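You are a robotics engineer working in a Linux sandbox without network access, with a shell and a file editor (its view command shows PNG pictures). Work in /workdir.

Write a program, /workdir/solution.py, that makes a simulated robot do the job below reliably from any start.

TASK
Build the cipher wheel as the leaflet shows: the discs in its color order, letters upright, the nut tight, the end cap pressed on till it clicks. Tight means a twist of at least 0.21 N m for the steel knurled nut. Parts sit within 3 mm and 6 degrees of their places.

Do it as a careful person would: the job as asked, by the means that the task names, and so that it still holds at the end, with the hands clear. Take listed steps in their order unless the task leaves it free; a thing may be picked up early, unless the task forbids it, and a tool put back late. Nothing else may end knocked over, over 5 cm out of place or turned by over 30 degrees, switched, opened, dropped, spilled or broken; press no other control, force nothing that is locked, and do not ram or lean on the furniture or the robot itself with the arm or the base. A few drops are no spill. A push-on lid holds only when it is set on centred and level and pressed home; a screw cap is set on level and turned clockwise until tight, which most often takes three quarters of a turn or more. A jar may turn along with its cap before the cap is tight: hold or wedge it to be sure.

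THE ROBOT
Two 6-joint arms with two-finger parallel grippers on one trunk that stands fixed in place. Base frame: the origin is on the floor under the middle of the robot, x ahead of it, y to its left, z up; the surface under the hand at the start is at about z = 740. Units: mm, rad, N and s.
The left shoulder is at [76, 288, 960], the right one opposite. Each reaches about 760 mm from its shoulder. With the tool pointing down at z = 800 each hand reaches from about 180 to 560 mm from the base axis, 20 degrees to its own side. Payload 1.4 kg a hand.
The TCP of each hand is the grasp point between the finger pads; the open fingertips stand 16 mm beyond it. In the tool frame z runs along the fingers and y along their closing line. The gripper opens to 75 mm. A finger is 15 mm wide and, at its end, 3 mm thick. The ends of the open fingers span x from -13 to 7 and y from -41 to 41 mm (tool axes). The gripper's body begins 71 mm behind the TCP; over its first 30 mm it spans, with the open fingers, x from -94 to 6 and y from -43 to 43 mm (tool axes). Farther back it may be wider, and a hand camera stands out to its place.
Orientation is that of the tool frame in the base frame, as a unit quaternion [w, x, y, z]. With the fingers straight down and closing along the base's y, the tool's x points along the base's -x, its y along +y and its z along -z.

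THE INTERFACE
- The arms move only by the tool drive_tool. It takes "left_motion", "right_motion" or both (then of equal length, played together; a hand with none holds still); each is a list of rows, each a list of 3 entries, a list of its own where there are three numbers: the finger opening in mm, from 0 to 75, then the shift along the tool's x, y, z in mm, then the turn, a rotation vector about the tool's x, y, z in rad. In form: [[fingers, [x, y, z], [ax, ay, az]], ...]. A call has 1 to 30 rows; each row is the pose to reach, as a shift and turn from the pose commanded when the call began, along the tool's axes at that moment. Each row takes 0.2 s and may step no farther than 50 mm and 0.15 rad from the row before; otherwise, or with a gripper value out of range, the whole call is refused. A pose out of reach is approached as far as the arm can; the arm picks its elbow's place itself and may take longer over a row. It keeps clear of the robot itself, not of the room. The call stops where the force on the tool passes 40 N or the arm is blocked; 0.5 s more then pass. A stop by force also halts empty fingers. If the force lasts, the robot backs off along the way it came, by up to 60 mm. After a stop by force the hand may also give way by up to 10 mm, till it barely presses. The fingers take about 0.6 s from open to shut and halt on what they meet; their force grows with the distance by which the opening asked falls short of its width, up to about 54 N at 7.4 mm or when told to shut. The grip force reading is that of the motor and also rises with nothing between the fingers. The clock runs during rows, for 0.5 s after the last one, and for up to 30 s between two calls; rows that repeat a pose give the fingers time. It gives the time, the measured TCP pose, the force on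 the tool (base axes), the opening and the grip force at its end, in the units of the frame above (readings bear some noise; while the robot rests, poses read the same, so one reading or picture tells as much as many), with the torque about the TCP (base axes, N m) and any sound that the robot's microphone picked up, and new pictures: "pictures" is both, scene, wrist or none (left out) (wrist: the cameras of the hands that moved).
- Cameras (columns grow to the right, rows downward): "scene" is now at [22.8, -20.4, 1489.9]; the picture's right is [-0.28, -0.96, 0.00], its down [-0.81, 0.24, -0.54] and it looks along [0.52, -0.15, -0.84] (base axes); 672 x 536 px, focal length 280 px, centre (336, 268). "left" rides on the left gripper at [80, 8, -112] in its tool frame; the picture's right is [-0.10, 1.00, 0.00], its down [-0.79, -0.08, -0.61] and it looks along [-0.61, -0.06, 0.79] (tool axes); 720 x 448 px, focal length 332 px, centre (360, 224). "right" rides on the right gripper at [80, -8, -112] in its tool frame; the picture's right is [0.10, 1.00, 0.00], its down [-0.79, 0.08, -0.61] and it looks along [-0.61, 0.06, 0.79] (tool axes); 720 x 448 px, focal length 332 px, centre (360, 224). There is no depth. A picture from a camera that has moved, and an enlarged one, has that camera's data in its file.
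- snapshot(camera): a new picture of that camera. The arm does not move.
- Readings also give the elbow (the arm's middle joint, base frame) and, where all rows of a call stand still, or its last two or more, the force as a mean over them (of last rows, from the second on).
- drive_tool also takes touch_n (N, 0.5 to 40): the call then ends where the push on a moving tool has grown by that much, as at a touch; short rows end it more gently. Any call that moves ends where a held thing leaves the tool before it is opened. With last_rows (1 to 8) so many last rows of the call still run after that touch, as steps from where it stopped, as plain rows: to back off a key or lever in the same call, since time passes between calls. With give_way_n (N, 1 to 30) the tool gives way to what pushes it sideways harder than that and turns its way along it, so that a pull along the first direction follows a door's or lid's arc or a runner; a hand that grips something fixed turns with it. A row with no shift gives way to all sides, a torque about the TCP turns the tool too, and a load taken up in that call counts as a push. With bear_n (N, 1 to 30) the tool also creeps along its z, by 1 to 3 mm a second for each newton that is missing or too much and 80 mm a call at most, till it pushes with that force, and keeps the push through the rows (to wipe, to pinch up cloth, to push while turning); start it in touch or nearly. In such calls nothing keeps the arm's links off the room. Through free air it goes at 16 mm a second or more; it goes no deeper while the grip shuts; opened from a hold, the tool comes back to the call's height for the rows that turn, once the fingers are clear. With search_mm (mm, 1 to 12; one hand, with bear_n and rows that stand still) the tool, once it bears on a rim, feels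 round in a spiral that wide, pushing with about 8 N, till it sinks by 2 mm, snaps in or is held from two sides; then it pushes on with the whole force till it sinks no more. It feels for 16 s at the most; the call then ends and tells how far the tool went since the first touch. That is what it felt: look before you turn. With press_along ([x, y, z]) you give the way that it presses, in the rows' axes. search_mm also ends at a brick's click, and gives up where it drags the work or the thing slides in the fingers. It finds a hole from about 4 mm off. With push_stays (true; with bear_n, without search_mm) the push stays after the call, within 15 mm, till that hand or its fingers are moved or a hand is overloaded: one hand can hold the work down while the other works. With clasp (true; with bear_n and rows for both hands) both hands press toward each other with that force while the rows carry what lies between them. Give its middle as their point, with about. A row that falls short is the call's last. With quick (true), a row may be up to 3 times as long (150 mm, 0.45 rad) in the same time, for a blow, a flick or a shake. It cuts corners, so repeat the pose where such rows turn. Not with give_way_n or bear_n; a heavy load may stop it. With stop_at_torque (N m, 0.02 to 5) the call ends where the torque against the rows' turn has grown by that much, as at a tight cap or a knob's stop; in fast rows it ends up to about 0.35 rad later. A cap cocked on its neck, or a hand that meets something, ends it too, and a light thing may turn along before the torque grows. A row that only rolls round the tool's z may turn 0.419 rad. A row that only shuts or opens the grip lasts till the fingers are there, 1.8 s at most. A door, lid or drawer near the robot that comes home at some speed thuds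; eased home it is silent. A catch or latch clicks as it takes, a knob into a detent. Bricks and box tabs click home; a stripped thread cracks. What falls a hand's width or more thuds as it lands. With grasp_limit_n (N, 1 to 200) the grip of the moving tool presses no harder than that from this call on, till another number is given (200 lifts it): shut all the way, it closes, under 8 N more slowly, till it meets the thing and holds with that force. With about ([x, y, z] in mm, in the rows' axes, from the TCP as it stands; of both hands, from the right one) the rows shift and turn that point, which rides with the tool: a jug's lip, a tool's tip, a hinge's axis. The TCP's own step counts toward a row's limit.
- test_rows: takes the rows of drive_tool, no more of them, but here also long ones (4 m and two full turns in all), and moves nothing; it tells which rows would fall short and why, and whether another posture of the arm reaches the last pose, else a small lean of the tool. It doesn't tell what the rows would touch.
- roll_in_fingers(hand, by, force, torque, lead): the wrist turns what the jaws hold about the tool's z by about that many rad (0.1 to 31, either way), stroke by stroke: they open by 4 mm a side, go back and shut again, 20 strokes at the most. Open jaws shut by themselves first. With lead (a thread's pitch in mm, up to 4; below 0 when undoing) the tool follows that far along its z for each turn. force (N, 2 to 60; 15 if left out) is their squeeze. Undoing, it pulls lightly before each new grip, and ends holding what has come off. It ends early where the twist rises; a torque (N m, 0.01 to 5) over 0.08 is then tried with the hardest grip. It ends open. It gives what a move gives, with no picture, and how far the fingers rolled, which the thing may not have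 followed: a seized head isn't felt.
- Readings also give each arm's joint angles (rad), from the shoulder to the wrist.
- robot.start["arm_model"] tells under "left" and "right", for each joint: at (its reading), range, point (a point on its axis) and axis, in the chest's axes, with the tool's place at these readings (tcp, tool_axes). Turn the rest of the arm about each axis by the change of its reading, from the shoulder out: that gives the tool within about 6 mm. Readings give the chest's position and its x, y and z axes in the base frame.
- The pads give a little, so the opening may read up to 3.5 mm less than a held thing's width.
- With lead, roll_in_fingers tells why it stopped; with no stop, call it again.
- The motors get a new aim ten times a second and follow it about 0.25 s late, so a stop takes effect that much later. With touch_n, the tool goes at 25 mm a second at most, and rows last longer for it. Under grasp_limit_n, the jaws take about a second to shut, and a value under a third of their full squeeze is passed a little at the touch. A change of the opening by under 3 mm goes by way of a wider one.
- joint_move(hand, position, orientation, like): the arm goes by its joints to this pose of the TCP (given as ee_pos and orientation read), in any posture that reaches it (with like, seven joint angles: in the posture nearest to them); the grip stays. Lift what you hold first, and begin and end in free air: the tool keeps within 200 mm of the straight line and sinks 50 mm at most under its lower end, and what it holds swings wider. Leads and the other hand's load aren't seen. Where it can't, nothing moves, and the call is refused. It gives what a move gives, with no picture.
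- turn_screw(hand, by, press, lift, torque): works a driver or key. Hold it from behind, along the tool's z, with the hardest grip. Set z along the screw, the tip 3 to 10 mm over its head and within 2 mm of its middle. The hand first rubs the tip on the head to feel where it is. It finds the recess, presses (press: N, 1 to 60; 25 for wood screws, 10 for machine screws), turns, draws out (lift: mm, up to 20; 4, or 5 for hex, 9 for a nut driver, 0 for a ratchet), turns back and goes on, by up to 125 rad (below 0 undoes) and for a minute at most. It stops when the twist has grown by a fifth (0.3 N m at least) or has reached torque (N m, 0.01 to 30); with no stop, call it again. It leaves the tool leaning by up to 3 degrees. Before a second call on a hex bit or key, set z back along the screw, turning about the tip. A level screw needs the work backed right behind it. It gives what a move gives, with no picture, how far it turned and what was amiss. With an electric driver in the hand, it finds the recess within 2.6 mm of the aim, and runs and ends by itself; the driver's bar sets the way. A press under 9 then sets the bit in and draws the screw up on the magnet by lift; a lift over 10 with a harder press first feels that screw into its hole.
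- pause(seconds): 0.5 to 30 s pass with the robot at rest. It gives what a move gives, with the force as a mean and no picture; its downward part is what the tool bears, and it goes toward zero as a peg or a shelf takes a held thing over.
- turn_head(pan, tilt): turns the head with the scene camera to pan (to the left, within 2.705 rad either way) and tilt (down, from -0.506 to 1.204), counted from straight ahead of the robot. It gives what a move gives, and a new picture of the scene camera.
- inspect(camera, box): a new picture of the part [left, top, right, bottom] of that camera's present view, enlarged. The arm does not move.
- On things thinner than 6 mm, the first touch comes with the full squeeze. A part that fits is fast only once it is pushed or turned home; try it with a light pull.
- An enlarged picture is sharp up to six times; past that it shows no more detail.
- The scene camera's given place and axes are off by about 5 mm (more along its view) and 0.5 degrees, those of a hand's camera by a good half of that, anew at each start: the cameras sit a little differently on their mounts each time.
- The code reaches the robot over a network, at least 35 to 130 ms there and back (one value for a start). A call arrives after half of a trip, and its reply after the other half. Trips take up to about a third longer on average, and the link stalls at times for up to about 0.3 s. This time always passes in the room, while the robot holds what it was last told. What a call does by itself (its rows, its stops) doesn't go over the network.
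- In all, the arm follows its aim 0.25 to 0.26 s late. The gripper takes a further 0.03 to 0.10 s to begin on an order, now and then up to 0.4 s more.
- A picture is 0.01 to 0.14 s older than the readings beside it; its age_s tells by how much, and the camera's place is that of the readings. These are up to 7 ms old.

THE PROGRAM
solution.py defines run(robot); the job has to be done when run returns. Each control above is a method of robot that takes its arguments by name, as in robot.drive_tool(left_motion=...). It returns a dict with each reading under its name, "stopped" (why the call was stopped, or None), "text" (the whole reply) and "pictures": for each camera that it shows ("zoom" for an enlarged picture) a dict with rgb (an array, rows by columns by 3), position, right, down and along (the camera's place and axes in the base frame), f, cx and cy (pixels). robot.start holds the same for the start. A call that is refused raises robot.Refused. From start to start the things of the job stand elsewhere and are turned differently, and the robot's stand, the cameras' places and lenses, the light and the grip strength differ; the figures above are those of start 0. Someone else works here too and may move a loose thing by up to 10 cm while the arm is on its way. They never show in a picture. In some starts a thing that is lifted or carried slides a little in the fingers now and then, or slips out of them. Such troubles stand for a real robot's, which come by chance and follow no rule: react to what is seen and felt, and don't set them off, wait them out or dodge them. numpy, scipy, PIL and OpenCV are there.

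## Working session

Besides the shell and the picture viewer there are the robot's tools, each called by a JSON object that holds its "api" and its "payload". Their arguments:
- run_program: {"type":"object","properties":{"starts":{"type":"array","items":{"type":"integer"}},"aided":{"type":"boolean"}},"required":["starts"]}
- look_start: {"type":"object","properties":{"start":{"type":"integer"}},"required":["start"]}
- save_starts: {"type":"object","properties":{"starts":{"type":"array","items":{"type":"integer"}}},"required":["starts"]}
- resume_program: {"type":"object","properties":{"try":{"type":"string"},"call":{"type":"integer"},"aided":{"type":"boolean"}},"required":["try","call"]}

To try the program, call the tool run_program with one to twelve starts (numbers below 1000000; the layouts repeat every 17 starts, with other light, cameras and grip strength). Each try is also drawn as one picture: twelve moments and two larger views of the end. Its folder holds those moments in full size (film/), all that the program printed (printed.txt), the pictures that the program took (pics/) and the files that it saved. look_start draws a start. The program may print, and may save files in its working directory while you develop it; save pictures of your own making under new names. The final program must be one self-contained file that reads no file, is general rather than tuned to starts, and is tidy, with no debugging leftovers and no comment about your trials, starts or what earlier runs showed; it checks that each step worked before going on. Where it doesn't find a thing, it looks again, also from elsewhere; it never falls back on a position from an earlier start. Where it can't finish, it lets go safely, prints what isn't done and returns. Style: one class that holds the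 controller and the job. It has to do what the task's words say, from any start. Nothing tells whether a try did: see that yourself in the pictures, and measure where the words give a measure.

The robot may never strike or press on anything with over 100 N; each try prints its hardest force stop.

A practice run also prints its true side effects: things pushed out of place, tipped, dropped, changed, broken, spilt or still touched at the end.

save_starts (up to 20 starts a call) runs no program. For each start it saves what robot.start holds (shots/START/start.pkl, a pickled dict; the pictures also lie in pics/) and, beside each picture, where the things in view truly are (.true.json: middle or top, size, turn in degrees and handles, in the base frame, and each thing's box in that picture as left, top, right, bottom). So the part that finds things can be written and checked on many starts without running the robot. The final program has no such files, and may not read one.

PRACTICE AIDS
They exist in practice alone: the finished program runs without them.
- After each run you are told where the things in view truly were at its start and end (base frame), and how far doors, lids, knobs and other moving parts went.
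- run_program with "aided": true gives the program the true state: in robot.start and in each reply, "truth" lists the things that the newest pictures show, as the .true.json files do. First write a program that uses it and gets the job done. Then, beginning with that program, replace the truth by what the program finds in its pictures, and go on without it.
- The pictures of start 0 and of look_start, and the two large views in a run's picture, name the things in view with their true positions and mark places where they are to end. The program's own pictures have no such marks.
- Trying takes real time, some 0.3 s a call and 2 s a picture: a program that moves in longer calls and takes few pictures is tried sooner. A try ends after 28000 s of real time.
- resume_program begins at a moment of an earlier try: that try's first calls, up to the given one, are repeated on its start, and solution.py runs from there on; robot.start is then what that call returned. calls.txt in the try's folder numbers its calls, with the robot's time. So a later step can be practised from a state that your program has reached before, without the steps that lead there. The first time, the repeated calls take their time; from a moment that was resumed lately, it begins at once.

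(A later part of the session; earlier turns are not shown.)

```bash
cd /workdir && ls -la . src tools dev runs && cat src/a_head.py src/b_vision.py
```

```text
.:
total 48
drwxr-xr-x 10 agent agent 4096 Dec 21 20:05 .
drwxr-xr-x 22 root  root  4096 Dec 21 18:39 ..
drwxr-xr-x  2 agent agent 4096 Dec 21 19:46 dev
drwxr-xr-x  2 agent agent 4096 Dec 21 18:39 pics
drwxr-xr-x 19 agent agent 4096 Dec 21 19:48 runs
drwxr-xr-x 19 agent agent 4096 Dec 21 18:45 shots
-rw-r--r--  1 agent agent 4128 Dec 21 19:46 solution.py
drwxr-xr-x  2 agent agent 4096 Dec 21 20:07 src
drwxr-xr-x  3 agent agent 4096 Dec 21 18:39 start0
drwxr-xr-x  2 agent agent 4096 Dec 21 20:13 tools
drwxr-xr-x  2 agent agent 4096 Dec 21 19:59 view

dev:
total 56
drwxr-xr-x  2 agent agent 4096 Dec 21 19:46 .
drwxr-xr-x 10 agent agent 4096 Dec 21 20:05 ..
-rw-r--r--  1 agent agent 3693 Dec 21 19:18 base.py
-rw-r--r--  1 agent agent 1059 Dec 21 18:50 e1.py
-rw-r--r--  1 agent agent 1114 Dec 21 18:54 e2.py
-rw-r--r--  1 agent agent  701 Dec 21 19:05 e3.py
-rw-r--r--  1 agent agent 1406 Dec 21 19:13 e4.py
-rw-r--r--  1 agent agent 1362 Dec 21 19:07 e4lib.py
-rw-r--r--  1 agent agent 1181 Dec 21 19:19 e5.py
-rw-r--r--  1 agent agent 1659 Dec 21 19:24 e6.py
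-rw-r--r--  1 agent agent 2005 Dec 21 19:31 e7.py
-rw-r--r--  1 agent agent  435 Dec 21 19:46 e8.py
-rw-r--r--  1 agent agent 4227 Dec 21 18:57 vis0.py

runs:
total 76
drwxr-xr-x 19 agent agent 4096 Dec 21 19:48 .
drwxr-xr-x 10 agent agent 4096 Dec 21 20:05 ..
drwxr-xr-x  3 agent agent 4096 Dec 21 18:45 002_start1
drwxr-xr-x  4 agent agent 4096 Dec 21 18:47 003_start3
drwxr-xr-x  4 agent agent 4096 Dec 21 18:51 004_start3
drwxr-xr-x  4 agent agent 4096 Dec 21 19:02 005_start5
drwxr-xr-x  4 agent agent 4096 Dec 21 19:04 006_start5
drwxr-xr-x  4 agent agent 4096 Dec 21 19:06 007_start5
drwxr-xr-x  4 agent agent 4096 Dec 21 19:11 008_start5
drwxr-xr-x  4 agent agent 4096 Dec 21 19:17 009_start5
drwxr-xr-x  4 agent agent 4096 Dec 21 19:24 010_start5
drwxr-xr-x  4 agent agent 4096 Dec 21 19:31 011_start5
drwxr-xr-x  4 agent agent 4096 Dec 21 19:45 012_start5
drwxr-xr-x  4 agent agent 4096 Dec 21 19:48 013_start17
drwxr-xr-x  4 agent agent 4096 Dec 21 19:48 013_start18
drwxr-xr-x  4 agent agent 4096 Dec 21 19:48 013_start19
drwxr-xr-x  4 agent agent 4096 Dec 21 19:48 013_start20
drwxr-xr-x  4 agent agent 4096 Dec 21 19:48 013_start21
drwxr-xr-x  4 agent agent 4096 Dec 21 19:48 013_start23

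src:
total 36
drwxr-xr-x  2 agent agent  4096 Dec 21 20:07 .
drwxr-xr-x 10 agent agent  4096 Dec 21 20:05 ..
-rw-r--r--  1 agent agent  2504 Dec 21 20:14 a_head.py
-rw-r--r--  1 agent agent 14002 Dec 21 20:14 b_vision.py
-rw-r--r--  1 agent agent  6273 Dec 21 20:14 c_find.py

tools:
total 68
drwxr-xr-x  2 agent agent 4096 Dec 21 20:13 .
drwxr-xr-x 10 agent agent 4096 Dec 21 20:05 ..
-rw-r--r--  1 agent agent 2028 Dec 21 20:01 col.py
-rw-r--r--  1 agent agent 1837 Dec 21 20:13 d1.py
-rw-r--r--  1 agent agent  988 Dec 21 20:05 dbg.py
-rw-r--r--  1 agent agent  941 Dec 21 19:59 f1.py
-rw-r--r--  1 agent agent  656 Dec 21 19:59 f2.py
-rw-r--r--  1 agent agent 2052 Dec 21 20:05 f3.py
-rw-r--r--  1 agent agent 3840 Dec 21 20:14 h1.py
-rw-r--r--  1 agent agent  786 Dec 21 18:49 kin0.py
-rw-r--r--  1 agent agent  923 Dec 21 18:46 layouts.py
-rwxr-xr-x  1 agent agent  153 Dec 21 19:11 lg.sh
-rw-r--r--  1 agent agent  604 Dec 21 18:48 mont.py
-rw-r--r--  1 agent agent 2010 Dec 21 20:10 s1.py
-rw-r--r--  1 agent agent  762 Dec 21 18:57 t1.py
-rw-r--r--  1 agent agent 2203 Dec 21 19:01 t2.py
-rw-r--r--  1 agent agent  960 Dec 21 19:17 t3.py
"""Builds the cipher wheel with two arms: discs, posts, bridge, nut and end cap on the foot.

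The head camera finds the parts. A hand camera then measures each part before it is grasped, and
again, together with the foot, before it is set on. Lengths are in mm, angles in rad. A tool pose
is the vector (x, y, z, yaw, tilt, side); a part's origin is the middle of its underside.
"""
import math
from collections import namedtuple
from types import SimpleNamespace

import cv2
import numpy as np
from scipy import ndimage
from scipy.spatial import ConvexHull
from scipy.spatial.transform import Rotation

DEGREE = math.pi / 180
UP = np.array([0.0, 0.0, 1.0])
TABLE = 740.0
SIDE = {"left": 1, "right": -1}

# The leaflet's order of the discs, from the foot up.
DISC_ORDER = ("blue", "yellow", "red", "white", "purple", "orange", "teal")

# Hue, hue tolerance, saturation range and brightness range of the surfaces.
COLOURS = {
    "blue": (216, 18, 0.40, 1.0, 0.10, 1.0),
    "yellow": (52, 11, 0.40, 1.0, 0.25, 1.0),
    "red": (2, 7, 0.42, 1.0, 0.20, 1.0),
    "white": (0, 180, 0.0, 0.25, 0.35, 1.0),
    "purple": (272, 25, 0.28, 1.0, 0.12, 1.0),
    "orange": (28, 9, 0.68, 1.0, 0.20, 1.0),
    "teal": (177, 16, 0.40, 1.0, 0.20, 1.0),
    "steel": (0, 180, 0.0, 0.27, 0.10, 1.0),
    "maple": (47, 14, 0.15, 0.56, 0.30, 1.0),
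    "green": (128, 48, 0.12, 0.60, 0.06, 0.60),
    "brass": (36, 20, 0.70, 1.0, 0.10, 1.0),
    "grey": (0, 180, 0.0, 0.32, 0.12, 0.75),
}

# An upright cylinder (size: radius) or box (size: half length, half width), centred at x on the
# part's long axis. Holes in its top are (x, radius); bevel rounds its (lower, upper) rim.
Solid = namedtuple("Solid", "low high size colour x holes bevel", defaults=(0.0, (), (0.0, 0.0)))

PLATE_TOP, AXLE_TOP, DISC_HEIGHT, TENON, POST_SPAN, HOLDER_SPAN = 16.6, 140.5, 12.0, 9.6, 40.0, 24.0
PLATE = Solid(0, PLATE_TOP, (60, 40), "green", holes=((-POST_SPAN, 4), (POST_SPAN, 4)))
HOLDER = Solid(0, 16, (45, 17), "grey", holes=((-HOLDER_SPAN, 4), (HOLDER_SPAN, 4)))
DISC = Solid(0, DISC_HEIGHT, (24,), None, holes=((0, 4.3),), bevel=(1.0, 1.0))
BRIDGE = Solid(0, 10, (52, 12), "maple", holes=((-POST_SPAN, 4.3), (0, 4.3), (POST_SPAN, 4.3)))
NUT = Solid(0, 14, (14.4,), "steel", holes=((0, 4.4),))
CAP = Solid(0, 20, (8,), "white", bevel=(0.0, 7.0))
POST = (Solid(TENON, 96.4, (7,), "brass"), Solid(0, TENON, (3.9,), None, bevel=(3.0, 0.0)),
        Solid(96.4, 106, (3.9,), None, bevel=(0.0, 3.0)))
BRIDGE_SEAT, THREAD_TOP = 103.4, 120.5


# ---------------------------------------------------------------- geometry

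def turned(vector):
    return Rotation.from_rotvec(vector).as_matrix()


def unit(vectors):
    return vectors / np.maximum(np.linalg.norm(vectors, axis=-1, keepdims=True), 1e-9)


def wrapped(angle, period=2 * math.pi):
    return (angle + period / 2) % period - period / 2


def grid(*axes):
    return np.stack(np.meshgrid(*axes, indexing="ij"), -1).reshape(-1, len(axes)).astype(float)


def spread(half, step):
    return np.arange(-(half // step), half // step + 1) * float(step)


def frame(origin, yaw=0.0, axes=None):
    return SimpleNamespace(origin=np.array(origin, float), axes=turned(yaw * UP) if axes is None else axes)


def to_world(place, points):
    return place.origin + np.asarray(points, float) @ place.axes.T


def to_local(place, points):
    return (np.asarray(points, float) - place.origin) @ place.axes


def yaw_of(place):
    return math.atan2(place.axes[1, 0], place.axes[0, 0])


def moved(solids, height, x=0.0):
    return [s._replace(low=s.low + height, high=s.high + height, x=s.x + x) for s in solids]


def box_distance(*excess):
    """Signed distance from a box, given how far the points lie outside it along each axis."""
    outside = np.sqrt(sum(np.maximum(e, 0) ** 2 for e in excess))
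    return outside + np.minimum(np.maximum.reduce(excess), 0)


def solid_distance(solid, points):
    x, y, z = points[..., 0] - solid.x, points[..., 1], points[..., 2]
    height = np.maximum(solid.low - z, z - solid.high)
    if len(solid.size) == 2:
        return box_distance(abs(x) - solid.size[0], abs(y) - solid.size[1], height)
    bevel = np.where(z > (solid.low + solid.high) / 2, solid.bevel[1], solid.bevel[0])
    return box_distance(np.hypot(x, y) - solid.size[0] + bevel, height + bevel) - bevel


def circle(x, z, radius, angles=np.linspace(0, 2 * math.pi, 49)):
    return np.stack(np.broadcast_arrays(x + radius * np.cos(angles), radius * np.sin(angles), z), -1)


def outline(solid, z):
    if len(solid.size) == 1:
        return [circle(solid.x, z, solid.size[0])]
    a, b = solid.size
    corners = np.array([[a, b, z], [-a, b, z], [-a, -b, z], [a, -b, z], [a, b, z]]) + [solid.x, 0, 0]
    return [corners[i:i + 2] for i in range(4)]


def along(lines, spacing):
    """Evenly spaced points on the lines, and the lines' directions there."""
    points, tangents = [], []
    for line in lines:
        run = np.r_[0, np.cumsum(np.linalg.norm(np.diff(line, axis=0), axis=1))]
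        count = max(2, round(run[-1] / spacing))
        at = (np.arange(count) + 0.5) * run[-1] / count
        before, after = (np.stack([np.interp(at + d, run, c) for c in line.T], -1) for d in (-0.2, 0.2))
        points.append((before + after) / 2)
        tangents.append(unit(after - before))
    return np.vstack(points), np.vstack(tangents)


def edge_lines(solid, eye):
    """The lines on which a solid shows edges to the eye; with no eye, those of its top face."""
    holes = [circle(solid.x + x, solid.high, radius) for x, radius in solid.holes]
    if eye is None:
        return outline(solid, solid.high - solid.bevel[1]) + holes
    if len(solid.size) == 2:
        top, bottom = outline(solid, solid.high), outline(solid, solid.low)
        return top + bottom + holes + [np.array([a[0], b[0]]) for a, b in zip(top, bottom)]
    radius, (lower, upper) = solid.size[0], solid.bevel
    towards, distance = math.atan2(eye[1], eye[0] - solid.x), math.hypot(eye[1], eye[0] - solid.x)
    half = math.acos(min(radius / max(distance, 1e-3), 0.99))
    near, far = towards + np.linspace(-half, half, 25), towards + np.linspace(half, 2 * math.pi - half, 25)
    lines = [circle(solid.x, np.array([solid.low + lower, solid.high - upper]), radius, a) for a in near[[0, -1]]]
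    for angles, z, bevel in ((near, solid.low + lower, lower), (far, solid.high - upper, upper)):
        slope = np.arctan2(radius - distance * np.cos(angles - towards), eye[2] - z)
        lines.append(circle(solid.x, z + bevel * np.sin(slope), radius - bevel + bevel * np.cos(slope), angles))
    if upper < radius / 2:
        lines.append(circle(solid.x, solid.high - upper, radius, near))
    return lines + holes


def unhidden(points, eye, solids):
    rays = points[:, None] + unit(eye - points)[:, None] * np.r_[1:12:1.5, 12:150:4][:, None]
    return np.all([solid_distance(solid, rays).min(1) > -0.25 for solid in solids], axis=0)


def face_points(solid):
    """Points of a solid that show its colour."""
    if len(solid.size) == 2:
        return grid(np.linspace(-0.85, 0.85, 6) * solid.size[0] + solid.x,
                    np.array([-0.6, 0.6]) * solid.size[1], [solid.high])
    if solid.holes:
        return circle(solid.x, solid.high, 0.62 * solid.size[0], np.arange(10) * math.pi / 5)
    return grid([solid.x], [0], np.linspace(0.7 * solid.low + 0.3 * solid.high, solid.high - 3, 6))


def surface_points(solids, spacing=7.0):
    points = []
    for solid in solids:
        ring = along(outline(solid, 0), min(spacing, solid.size[0]))[0]
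        points += [ring + z * UP for z in np.arange(solid.high, solid.low, -spacing)]
        points.append((ring + [solid.x, 0, 0])[::2] / 2 + solid.high * UP)
    return np.vstack(points)


# ---------------------------------------------------------------- pictures

def make_view(picture):
    """A picture with its camera, its colours and the direction of its edges."""
    left, _, right = np.linalg.svd(np.array([picture["right"], picture["down"], picture["along"]], float).T)
    rgb = np.asarray(picture["rgb"], np.float32) / 255
    lab = cv2.GaussianBlur(cv2.cvtColor(rgb, cv2.COLOR_RGB2Lab), (0, 0), 0.7)
    gx, gy = cv2.Sobel(lab, cv2.CV_32F, 1, 0) / 8, cv2.Sobel(lab, cv2.CV_32F, 0, 1) / 8
    xx, yy, xy = (gx * gx).sum(2), (gy * gy).sum(2), (gx * gy).sum(2)
    contrast = np.sqrt(xx + yy) + 1e-3
    grain = np.dstack([xx - yy, 2 * xy]) / (contrast * (contrast + 2.5))[..., None]
    return SimpleNamespace(
        origin=np.array(picture["position"], float), axes=left @ right, focal=picture["f"],
        centre=np.array([picture["cx"], picture["cy"]]) - 0.5, rgb=rgb, lab=lab, contrast=contrast,
        hsv=cv2.cvtColor(cv2.GaussianBlur(rgb, (0, 0), 1.0), cv2.COLOR_RGB2HSV), grain=grain,
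        clear=np.pad(np.ones(np.subtract(contrast.shape, 4), np.uint8), 2))


def project(view, points, shifts=None):
    """The pixels of the points; with shifts, one row of them for each shift."""
    local = to_local(view, points)
    if shifts is not None:
        local = (shifts @ view.axes).astype(np.float32)[:, None] + local.astype(np.float32)
    return view.centre.astype(local.dtype) + local[..., :2] * (view.focal / np.maximum(local[..., 2:], 1.0))


def on_level(view, pixels, z):
    rays = np.c_[(np.asarray(pixels, float) - view.centre) / view.focal, np.ones(len(pixels))] @ view.axes.T
    return view.origin + rays * (z - view.origin[2]) / np.minimum(rays[:, 2:], -0.05)


def pixels_at(image, pixels):
    """The image's values at the nearest pixels, and zero outside it."""
    shape, count = pixels.shape[:-1], pixels.size // 2
    rows = np.resize(pixels.astype(np.float32, copy=False), (count // 1024 + 1, 1024, 2))
    values = cv2.remap(image, rows, None, cv2.INTER_NEAREST)
    return values.reshape(-1, *image.shape[2:])[:count].reshape(shape + image.shape[2:])


def paint_hull(image, view, points, value, margin=0):
    hull = cv2.convexHull(np.clip(project(view, points), -5000, 5000).astype(np.int32))
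    cv2.fillConvexPoly(image, hull, value)
    if margin:
        cv2.polylines(image, [hull], True, value, 2 * margin)


def colour_match(hsv, colour):
    hue, tolerance, least, most, darkest, brightest = COLOURS[colour]
    excess = np.maximum.reduce([
        (abs(wrapped(hsv[..., 0] - hue, 360)) - tolerance) / 5,
        (least - hsv[..., 1]) / 0.1, (hsv[..., 1] - most) / 0.1,
        (darkest - hsv[..., 2]) / 0.05, (hsv[..., 2] - brightest) / 0.1])
    return np.clip(1 - excess, 0, 1)


def edge_match(view, grain, points, tangents, shifts=np.zeros((1, 3))):
    """For each shift, how well the points lie on edges that run along their tangents, from -1 to 1."""
    pixels = project(view, points, shifts)
    du, dv = np.moveaxis(project(view, points + tangents, shifts) - pixels, -1, 0)
    found = pixels_at(grain, pixels)
    return ((found[..., 0] * (dv * dv - du * du) - found[..., 1] * 2 * du * dv) / (du * du + dv * dv + 1e-9)).mean(1)


def visible_edges(view, solids, place, pixel_spacing):
    eye = to_local(place, view.origin)
    spacing = pixel_spacing * np.linalg.norm(eye - solids[0].high * UP) / view.focal
    points, tangents = along([line for solid in solids for line in edge_lines(solid, eye)], spacing)
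    keep = unhidden(points, eye, solids) & (pixels_at(view.clear, project(view, to_world(place, points))) > 0)
    return points[keep], tangents[keep]


def shown_colour(view, solid, place):
    pixels = project(view, to_world(place, face_points(solid)))
    seen = pixels_at(view.clear, pixels) > 0
    return colour_match(pixels_at(view.hsv, pixels[seen]), solid.colour).mean() if seen.any() else 0.0


def scan(view, solids, origins, yaws, count, apart, axes=np.eye(3), blur=2.0, top_only=False, least_colour=0.0):
    """The places, among all origins and yaws, at which the solids match the picture best."""
    grain = cv2.GaussianBlur(view.grain, (0, 0), blur) * view.clear[..., None]
    shade = (colour_match(view.hsv, solids[0].colour) * view.clear).astype(np.float32)
    scores = np.zeros((len(yaws), len(origins)))
    for score, yaw in zip(scores, yaws):
        place = frame(origins.mean(0), axes=axes @ turned(yaw * UP))
        if top_only:
            points, tangents = along(edge_lines(solids[0], None), sum(solids[0].size) / 6)
        else:
            points, tangents = visible_edges(view, solids, place, 4)
            keep = slice(None, None, len(points) // 160 + 1)
            points, tangents = points[keep], tangents[keep]
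        if not len(points):
            continue
        colour = pixels_at(shade, project(view, face_points(solids[0]) @ place.axes.T, origins)).mean(1)
        likely = colour >= least_colour
        if likely.any():
            score[likely] = 0.3 * colour[likely] + edge_match(
                view, grain, points @ place.axes.T, tangents @ place.axes.T, origins[likely])
    places, best = [], scores.max(0)
    while len(places) < count and best.max() > 0:
        k = best.argmax()
        places.append(frame(origins[k], axes=axes @ turned(yaws[scores[:, k].argmax()] * UP)))
        best[np.linalg.norm(origins - origins[k], axis=1) < apart] = 0
    return places


def nearest_edges(view, pixels, normals, width):
    """The offset along each normal to the likeliest edge, and how far that edge can be trusted."""
    steps = np.arange(-math.ceil(2.5 * width) - 2, math.ceil(2.5 * width) + 2.1, 0.5)
    at = (pixels[:, None] + normals[:, None] * steps[:, None]).astype(np.float32)
    values = cv2.remap(view.lab, at[..., 0], at[..., 1], cv2.INTER_LINEAR, borderMode=cv2.BORDER_REPLICATE)
    slope, steps = np.linalg.norm(values[:, 4:] - values[:, :-4], axis=2), steps[2:-2]
    before, here, after = slope[:, :-2], slope[:, 1:-1], slope[:, 2:]
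    trust = here ** 2 / (here ** 2 + 36) * (here >= before) * (here > after) * pixels_at(view.clear, at[:, 3:-3])
    best = np.argmax(trust * here ** 0.3 * np.exp(-(steps[1:-1] / (2 * width)) ** 2), axis=1)
    before, here, after, trust = (a[np.arange(len(best)), best] for a in (before, here, after, trust))
    return steps[1:-1][best] + 0.25 * (before - after) / np.minimum(before - 2 * here + after, -1e-6), trust


def fit_edges(view, edges_at, guess, doubt, pivot=None, doubt_axes=np.eye(3), widths=(4, 3, 2, 1.4, 1, 1), start=None):
    """Moves a model until its edges lie on the picture's.

    doubt holds how far the guess may be off: three shifts, and three turns about the pivot, along
    doubt_axes. The result carries its share of matched edges as quality, and its own doubt.
    """
    doubt = np.array(doubt, float)
    pivot = np.zeros(3) if pivot is None else to_local(guess, pivot)
    place = frame((start or guess).origin, axes=(start or guess).axes)
    place.quality, place.doubt = 0.0, doubt
    for width in widths:
        points, tangents = edges_at(place)
        if len(points) < 8:
            place.quality = 0.0
            break
        points, tangents, centre = to_world(place, points), tangents @ place.axes.T, to_world(place, pivot)
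        pixels, depth = project(view, points), to_local(view, points)[:, 2:]
        normals = unit(project(view, points + 0.1 * tangents) - pixels)[:, ::-1] * [1, -1]
        offsets, trust = nearest_edges(view, pixels, normals, width)
        pull = np.c_[normals * view.focal, -(normals * (pixels - view.centre)).sum(1)] / depth @ view.axes.T
        jacobian = np.c_[pull @ doubt_axes, np.cross(points - centre, pull) @ doubt_axes] * doubt
        so_far = np.r_[(centre - to_world(guess, pivot)) @ doubt_axes,
                       Rotation.from_matrix(place.axes @ guess.axes.T).as_rotvec() @ doubt_axes] / doubt
        step = np.zeros(6)
        for scale in (1.5, 1, 0.7, 0.5, 0.5, 0.5):
            weights = trust / (1 + ((offsets - jacobian @ step) / (scale * width)) ** 2) ** 2 / width ** 2
            information = jacobian.T @ (jacobian * weights[:, None]) + np.eye(6)
            step = np.linalg.solve(information, jacobian.T @ (weights * offsets) - so_far)
        place.axes = turned(doubt_axes @ (step * doubt)[3:]) @ place.axes
        place.origin = centre + doubt_axes @ (step * doubt)[:3] - place.axes @ pivot
        place.quality = float(np.mean(trust * (abs(offsets - jacobian @ step) < 1)))
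        place.doubt = np.sqrt(np.diag(np.linalg.inv(information))) * doubt
    return place


def fit_solids(view, solids, guess, doubt, **options):
    return fit_edges(view, lambda place: visible_edges(view, solids, place, 3), guess, doubt, **options)
```

```bash
cd /workdir && cat src/c_find.py && cat tools/dbg.py tools/s1.py tools/h1.py
```

```text
# ---------------------------------------------------------------- finding things

def table_mask(view):
    """Pixels of bare table: wide, smooth regions in the table's main colour, glare and shade included."""
    middle = pixels_at(view.hsv, project(view, grid(np.arange(380, 640, 8), spread(320, 8), [TABLE])))
    hue, saturation = np.median(middle[:, :2], axis=0)
    wood = (abs(wrapped(view.hsv[..., 0] - hue, 360)) < 11) & (view.hsv[..., 1] > 0.5 * saturation)
    regions, count = ndimage.label(view.contrast < 1.6 + 0.035 * view.lab[..., 0])
    index = np.arange(count + 1)
    good = (np.bincount(regions.ravel()) > 1200) & (ndimage.mean(wood, regions, index) > 0.6) & (index > 0)
    table = ndimage.binary_dilation(good[regions], iterations=3, mask=wood | good[regions])
    return ndimage.binary_closing(table, iterations=2)


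def table_outline(view, table):
    """The table's convex outline, as rows (a, b, c) with a x + b y + c <= 0 inside."""
    rim = np.argwhere(table & ~ndimage.binary_erosion(table))[:, ::-1]
    return ConvexHull(on_level(view, rim, TABLE)[:, :2]).equations


def depth_inside(outline_rows, points):
    return -(points[:, :2] @ outline_rows[:, :2].T + outline_rows[:, 2]).max(1)


def clutter_points(view, table, outline_rows):
    """Points on the highest things that could stand where the picture shows no bare table."""
    xs, ys, heights = np.arange(180, 800, 10), spread(700, 10), np.arange(0, 290, 12)
    ground = grid(xs, ys, [TABLE])
    covered = pixels_at(np.uint8(~table), project(view, heights[:, None] * UP, ground))
    levels = (np.cumprod(covered, axis=1).sum(1) * (depth_inside(outline_rows, ground) > 4)).reshape(len(xs), len(ys))
    filled = levels[..., None] > np.arange(len(heights))
    i, j, k = np.nonzero(filled & ~ndimage.binary_erosion(filled))
    return np.c_[xs[i], ys[j], TABLE + heights[k]].astype(float)


def match_of(view, solids, place):
    """One figure for how well a fitted model explains the picture."""
    points, tangents = visible_edges(view, solids, place, 3)
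    if len(points) < 8:
        return 0.0
    edges = edge_match(view, view.grain, to_world(place, points), tangents @ place.axes.T)[0]
    return edges * (0.4 + 0.6 * np.mean([shown_colour(view, s, place) for s in solids if s.colour]))


def search_table(view, solids, origins, count=4):
    """Candidates for a thing that stands on the table, the best first."""
    main = solids[0]
    shade = colour_match(view.hsv, main.colour).astype(np.float32)
    probe = circle(0, main.high, 0.62 * main.size[-1], np.arange(8) * math.pi / 4)
    origins = origins[pixels_at(shade, project(view, probe, origins)).mean(1) > 0.45]
    if not len(origins):
        return []
    yaws = np.arange(0, 180, 6) * DEGREE if len(main.size) == 2 else [0.0]
    found = []
    for place in scan(view, solids, origins, yaws, count, max(main.size[-1], 12), top_only=True, least_colour=0.5):
        turn = 0.1 if len(main.size) == 2 else 1e-4
        place = fit_solids(view, solids, place, [4, 4, 1, 1e-4, 1e-4, turn], widths=(3, 2, 1.2, 1))
        place.match = match_of(view, solids, place)
        found.append(place)
    return sorted(found, key=lambda place: -place.match)


def foot_solids(discs=(), posts=(), bridge=False, nut=None):
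    """The foot with what has been set on it; nut is the height of the nut's underside."""
    solids, top = [PLATE], PLATE_TOP + DISC_HEIGHT * len(discs)
    if discs:
        solids.append(DISC._replace(low=PLATE_TOP, high=top, colour=discs[-1]))
    for x in posts:
        solids += moved([POST[0], POST[2]], PLATE_TOP - TENON, x)
    if bridge:
        solids += moved([BRIDGE], BRIDGE_SEAT)
        top = solids[-1].high
    if nut is not None:
        solids += moved([NUT._replace(colour=None)], nut)
        top = solids[-1].high
    if top < THREAD_TOP:
        solids.append(Solid(top, THREAD_TOP, (4,), None))
    return solids + [Solid(max(top, THREAD_TOP), AXLE_TOP, (2.9,), None, bevel=(0.0, 2.6))]


def holder_solids(slots):
    return [HOLDER] + [s for x in slots for s in moved([POST[0], POST[2]], HOLDER.high - TENON, x)]


def hide_hand(view, tool, half_gap, front_only=False):
    """Marks the pixels that the hand covers; with front_only, those in front of what it holds."""
    pieces = [[(6, 0, 16), (6, 2.5, 16), (6, 8, -14), (6, 0, -14)],
              [(6, 0, -14), (6, 8, -14), (6, 24, -47), (6, 24, -66), (6, 0, -66)]]
    if not front_only:
        pieces[0] += [(-8, 0, 16), (-28, 0, -14)]
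        pieces[1] += [(-28, 0, -14), (-70, 0, -66)]
    for sign in (-1, 1):
        for piece in pieces:
            paint_hull(view.clear, view, to_world(tool, np.add(piece, [0, half_gap, 0]) * [1, sign, 1]), 0, 2)
    paint_hull(view.clear, view, to_world(tool, grid([-94, 8], [-60, 60], [-62, -100])), 0)


def fit_fingertips(view, tool, half_gap):
    """Where the picture shows the tool to be, judged by the outline of its fingertips."""
    tip = np.array([(6, 5.6, 0), (6, 2.8, 15.5), (6, 0.3, 15.5), (-8, 0.3, 15.5), (-25, 0.3, -10)]) + [0, half_gap, 0]
    edges = along([tip[i:i + 2] * [1, sign, 1] for i in range(4) for sign in (-1, 1)], 0.8)
    origins = to_world(tool, grid(*[spread(8, 1)] * 3))
    grain = cv2.GaussianBlur(view.grain, (0, 0), 1)
    best = edge_match(view, grain, edges[0] @ tool.axes.T, edges[1] @ tool.axes.T, origins).argmax()
    return fit_edges(view, lambda place: edges, tool, [3, 3, 3, 0.004, 0.004, 0.004], widths=(2, 1.4, 1, 1),
                     start=frame(origins[best], axes=tool.axes))


def locate(view, solids, guess, reach, rise, lean=2 * DEGREE):
    """Finds a standing thing within reach of its guessed place, and within rise of that height."""
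    angular = len(solids[0].size) == 2
    origins = guess.origin + grid(spread(reach, 2.5), spread(reach, 2.5), spread(rise, 4))
    best = None
    for start in scan(view, solids, origins, spread(8, 4) * DEGREE if angular else [0.0], 4, 5, guess.axes):
        doubt = [reach, reach, rise, lean, lean, 0.1 if angular else 1e-4]
        place = fit_solids(view, solids, guess, doubt, start=start, widths=(3, 2, 1.4, 1, 1))
        place.match = match_of(view, solids, place)
        if best is None or place.match > best.match:
            best = place
    return best
import sys,pickle,glob,json,time,numpy as np,cv2,math
np.set_printoptions(precision=2,suppress=True,linewidth=170)
for f in sorted(glob.glob('/workdir/src/[a-y]_*.py')): exec(compile(open(f).read(),f,'exec'))
def load(d):
    out=[]
    with open(d+'/log.pkl','rb') as f:
        while True:
            try: out.append(pickle.load(f))
            except EOFError: return out
def canvas(view,scale=2):
    im=(view.rgb*255).astype(np.uint8)
    return cv2.resize(im,None,fx=scale,fy=scale,interpolation=cv2.INTER_CUBIC)
def dots(img,view,P,col=(255,0,255),r=12):
    scale=img.shape[0]/view.rgb.shape[0]
    for u in (project(view,P)+.5)*scale-.5:
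        if abs(u).max()<1e4: cv2.circle(img,(int(u[0]*16),int(u[1]*16)),r,col,-1,cv2.LINE_AA,4)
def show(img,view,solids,place,col=(255,0,255)):
    dots(img,view,to_world(place,visible_edges(view,solids,place,3)[0]),col)
def save(f,img): cv2.imwrite(f,img[...,::-1])
def qm(q): return Rotation.from_quat([q[1],q[2],q[3],q[0]]).as_matrix()
exec(open('/workdir/tools/dbg.py').read())
K={c+' cipher disc':[DISC._replace(colour=c)] for c in DISC_ORDER}
K.update({'green iron foot':foot_solids(),'maple bridge':[BRIDGE],'steel knurled nut':[NUT],'white end cap':[CAP],'post holder':holder_solids([-24,24])})
tiles=[];t2=[]
for d in sorted(glob.glob('runs/013*')):
    L=load(d);truth={}
    for n,tag,r,_ in L:
        for t in r.get('truth',[]) or []: truth[t['name']]=t
    wide=make_view([r['pictures']['scene'] for n,tag,r,_ in L if tag=='turn_head'][0])
    zs=[make_view(r['pictures']['zoom']) for n,tag,r,_ in L if tag=='inspect'][:2]
    t0=time.time();table=table_mask(wide);on=table_outline(wide,table)
    O=grid(np.arange(190,700,3),spread(520,3),[TABLE]);O=O[depth_inside(on,O)>-5]
    ims=[canvas(z,1) for z in zs];out=[]
    t3=table.astype(np.uint8)
    for name,sol in K.items():
        c=[]
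        for z,im in zip(zs,ims):
            c+=[(p,z,im) for p in search_table(z,sol,O[pixels_at(z.clear,project(z,O))>0])]
        c.sort(key=lambda a:-a[0].match)
        if not c: out.append(name[:9]+' none');continue
        p,z,im=c[0];show(im,z,sol,p)
        for s in sol: paint_hull(t3,wide,to_world(p,surface_points([s])),1,3)
        e=p.origin[:2]-truth[name]['centre'][:2] if name in truth else np.nan
        sec=[q for q,_,_ in c if np.linalg.norm(q.origin-p.origin)>15]
        out.append('%s %.2f/%.2f %s'%(name[:7],p.match,sec[0].match if sec else 0,np.round(e).astype(int)))
    C=clutter_points(wide,t3>0,on)
    print(d,'%.1fs'%(time.time()-t0),len(C),'; '.join(out))
    w=canvas(wide,1);w[t3==0]=w[t3==0]*.4+np.array([0,0,140])
    H=np.zeros((63,141));np.maximum.at(H,(((800-C[:,0])/10).astype(int),((700-C[:,1])/10).astype(int)),C[:,2]-TABLE+25)
    H=cv2.resize(cv2.applyColorMap((H*.8).astype(np.uint8),cv2.COLORMAP_JET)[...,::-1],(672,300),interpolation=cv2.INTER_NEAREST)
    tiles.append(np.hstack([w[60:360],H]));t2.append(np.hstack(ims))
save('view/a.png',np.vstack(tiles));save('view/b.png',np.vstack(t2[1:4]))
exec(open('/workdir/tools/dbg.py').read())
E={'right':turned(np.radians([2.1,-.9,-2.])),'left':turned(np.radians([.5,2.2,2.5]))}
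def hview(r,h,mount):
    view=make_view(r['pictures'][h]);p=np.array(r[h+'_ee_pos'],float);R=qm(r[h+'_orientation'])
    view.origin=p+E[h]@(view.origin-p-R@mount);view.axes=E[h]@view.axes
    return view,frame(p,axes=E[h]@R)
L=load('runs/009_start5')
M={}
for h in SIDE:
    v,t=hview(L[0][2],h,np.zeros(3));pl=fit_fingertips(v,t,L[0][2][h+'_finger_gap']/2);M[h]=to_local(t,pl.origin);print(h,M[h],pl.quality)
tiles=[]
for d in sys.argv[1:]:
  for n,tag,r,_ in load(d):
    if 'left_ee_pos' in r: last=r
    r={**last,'pictures':{},**r}
    for h in SIDE:
        if h not in r.get('pictures',{}) or h+'_ee_pos' not in r: continue
        T=r['truth'];F=[t for t in T if 'foot' in t['name']]
        p=np.array(r[h+'_ee_pos'])
        if not F or np.linalg.norm(p[:2]-F[0]['centre'][:2])>60: continue
        F=F[0];gap=r[h+'_finger_gap']
        view,tool=hview(r,h,M[h])
        on=[t for t in T if np.linalg.norm(np.subtract(t['centre'],F['centre'])[:2])<55 and t is not F]
        held=None
        for key,w,sol in (('disc',46.9,[DISC]),('post',12.8,list(POST)),('bridge',23,[BRIDGE]),('knurled',28,[NUT]),('cap',14.4,[CAP])):
            c=[t for t in on if key in t['name']]
            if abs(gap-w)<1 and c: held=min(c,key=lambda t:np.linalg.norm(np.subtract(t['centre'],p)+(key=='post')*37*UP));hs=sol;hk=key
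        if held is None: continue
        if hk=='disc': hs=[DISC._replace(colour=held['name'].split()[0])]
        rest=[t for t in on if t is not held]
        discs=sorted([t for t in rest if 'disc' in t['name']],key=lambda t:t['centre'][2])
        nd=round((discs[-1]['centre'][2]-751)/12) if discs else 0
        if hk!='disc': nd=6
        F0=frame([*F['centre'][:2],TABLE],F['yaw']*DEGREE)
        posts=[40*np.sign(to_local(F0,t['centre'])[0]) for t in rest if 'post' in t['name']]
        if hk in('knurled','cap','bridge'): posts=[-40,40]
        fs=foot_solids([discs[-1]['name'].split()[0] if discs else 'teal']*nd,posts,hk in('knurled','cap'),113 if hk=='cap' else None)
        if held['centre'][2]<870 and hk=='disc': continue
        hh=max(s.high for s in hs);drop={'disc':17,'post':96,'bridge':17,'knurled':19,'cap':24}[hk]
        g=frame(to_world(tool,[-2,0,9])*[1,1,0]+(p[2]-drop)*UP,held['yaw']*DEGREE)
        t0=time.time()
        hide_hand(view,tool,gap/2,True)
        o=g.origin+grid(spread(8,1.5),spread(1.5,1.5),spread(9,1.5))@tool.axes.T
        st=scan(view,hs,o,[0],1,5,g.axes,blur=1.5)[0]
        hp=fit_solids(view,hs,g,[4,.7,4,.02,.04,.02],pivot=tool.origin,doubt_axes=tool.axes,start=st,widths=(3,2,1.4,1,1))
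        hm=match_of(view,hs,hp)
        img=canvas(view,2);show(img,view,hs,hp,(0,255,0))
        hide_hand(view,tool,gap/2)
        for s in hs: paint_hull(view.clear,view,to_world(hp,surface_points([s,s._replace(high=s.low+.1)],3)),0,2)
        fp=locate(view,fs,F0,20,12);fp and show(img,view,fs,fp)
        if fp is None: print(n,'no foot');continue
        rel=to_local(fp,hp.origin)@F0.axes.T;tr=np.subtract(held['centre'],F0.origin)-hh/2*UP
        mid=to_local(fp,to_world(hp,hh/2*UP))@F0.axes.T-hh/2*UP
        rad=unit(-tool.axes[:,0]*[1,1,0]);e=mid-tr
        print(n,h[0],held['name'][:6],nd,'z %.0f'%tr[2],'err rad,lat,z',np.array([e@rad,e@np.cross(UP,rad),e[2]]),'match %.2f %.2f q %.2f %.2f'%(hm,fp.match,hp.quality,fp.quality),'foot up',np.degrees(fp.axes[:2,2]),'held up',np.degrees((fp.axes.T@hp.axes[:,2]@F0.axes.T)[:2]),held['tilt'],'in hand',to_local(tool,hp.origin),'%.1fs'%(time.time()-t0))
        cv2.putText(img,str(n),(480,30),0,1,(255,255,0),2);tiles.append(img[:520,460:980])
k=np.linspace(0,len(tiles)-1,9).astype(int)
save('view/a.png',np.vstack([np.hstack([tiles[j] for j in k[i*3:i*3+3]]) for i in range(3)]))
```

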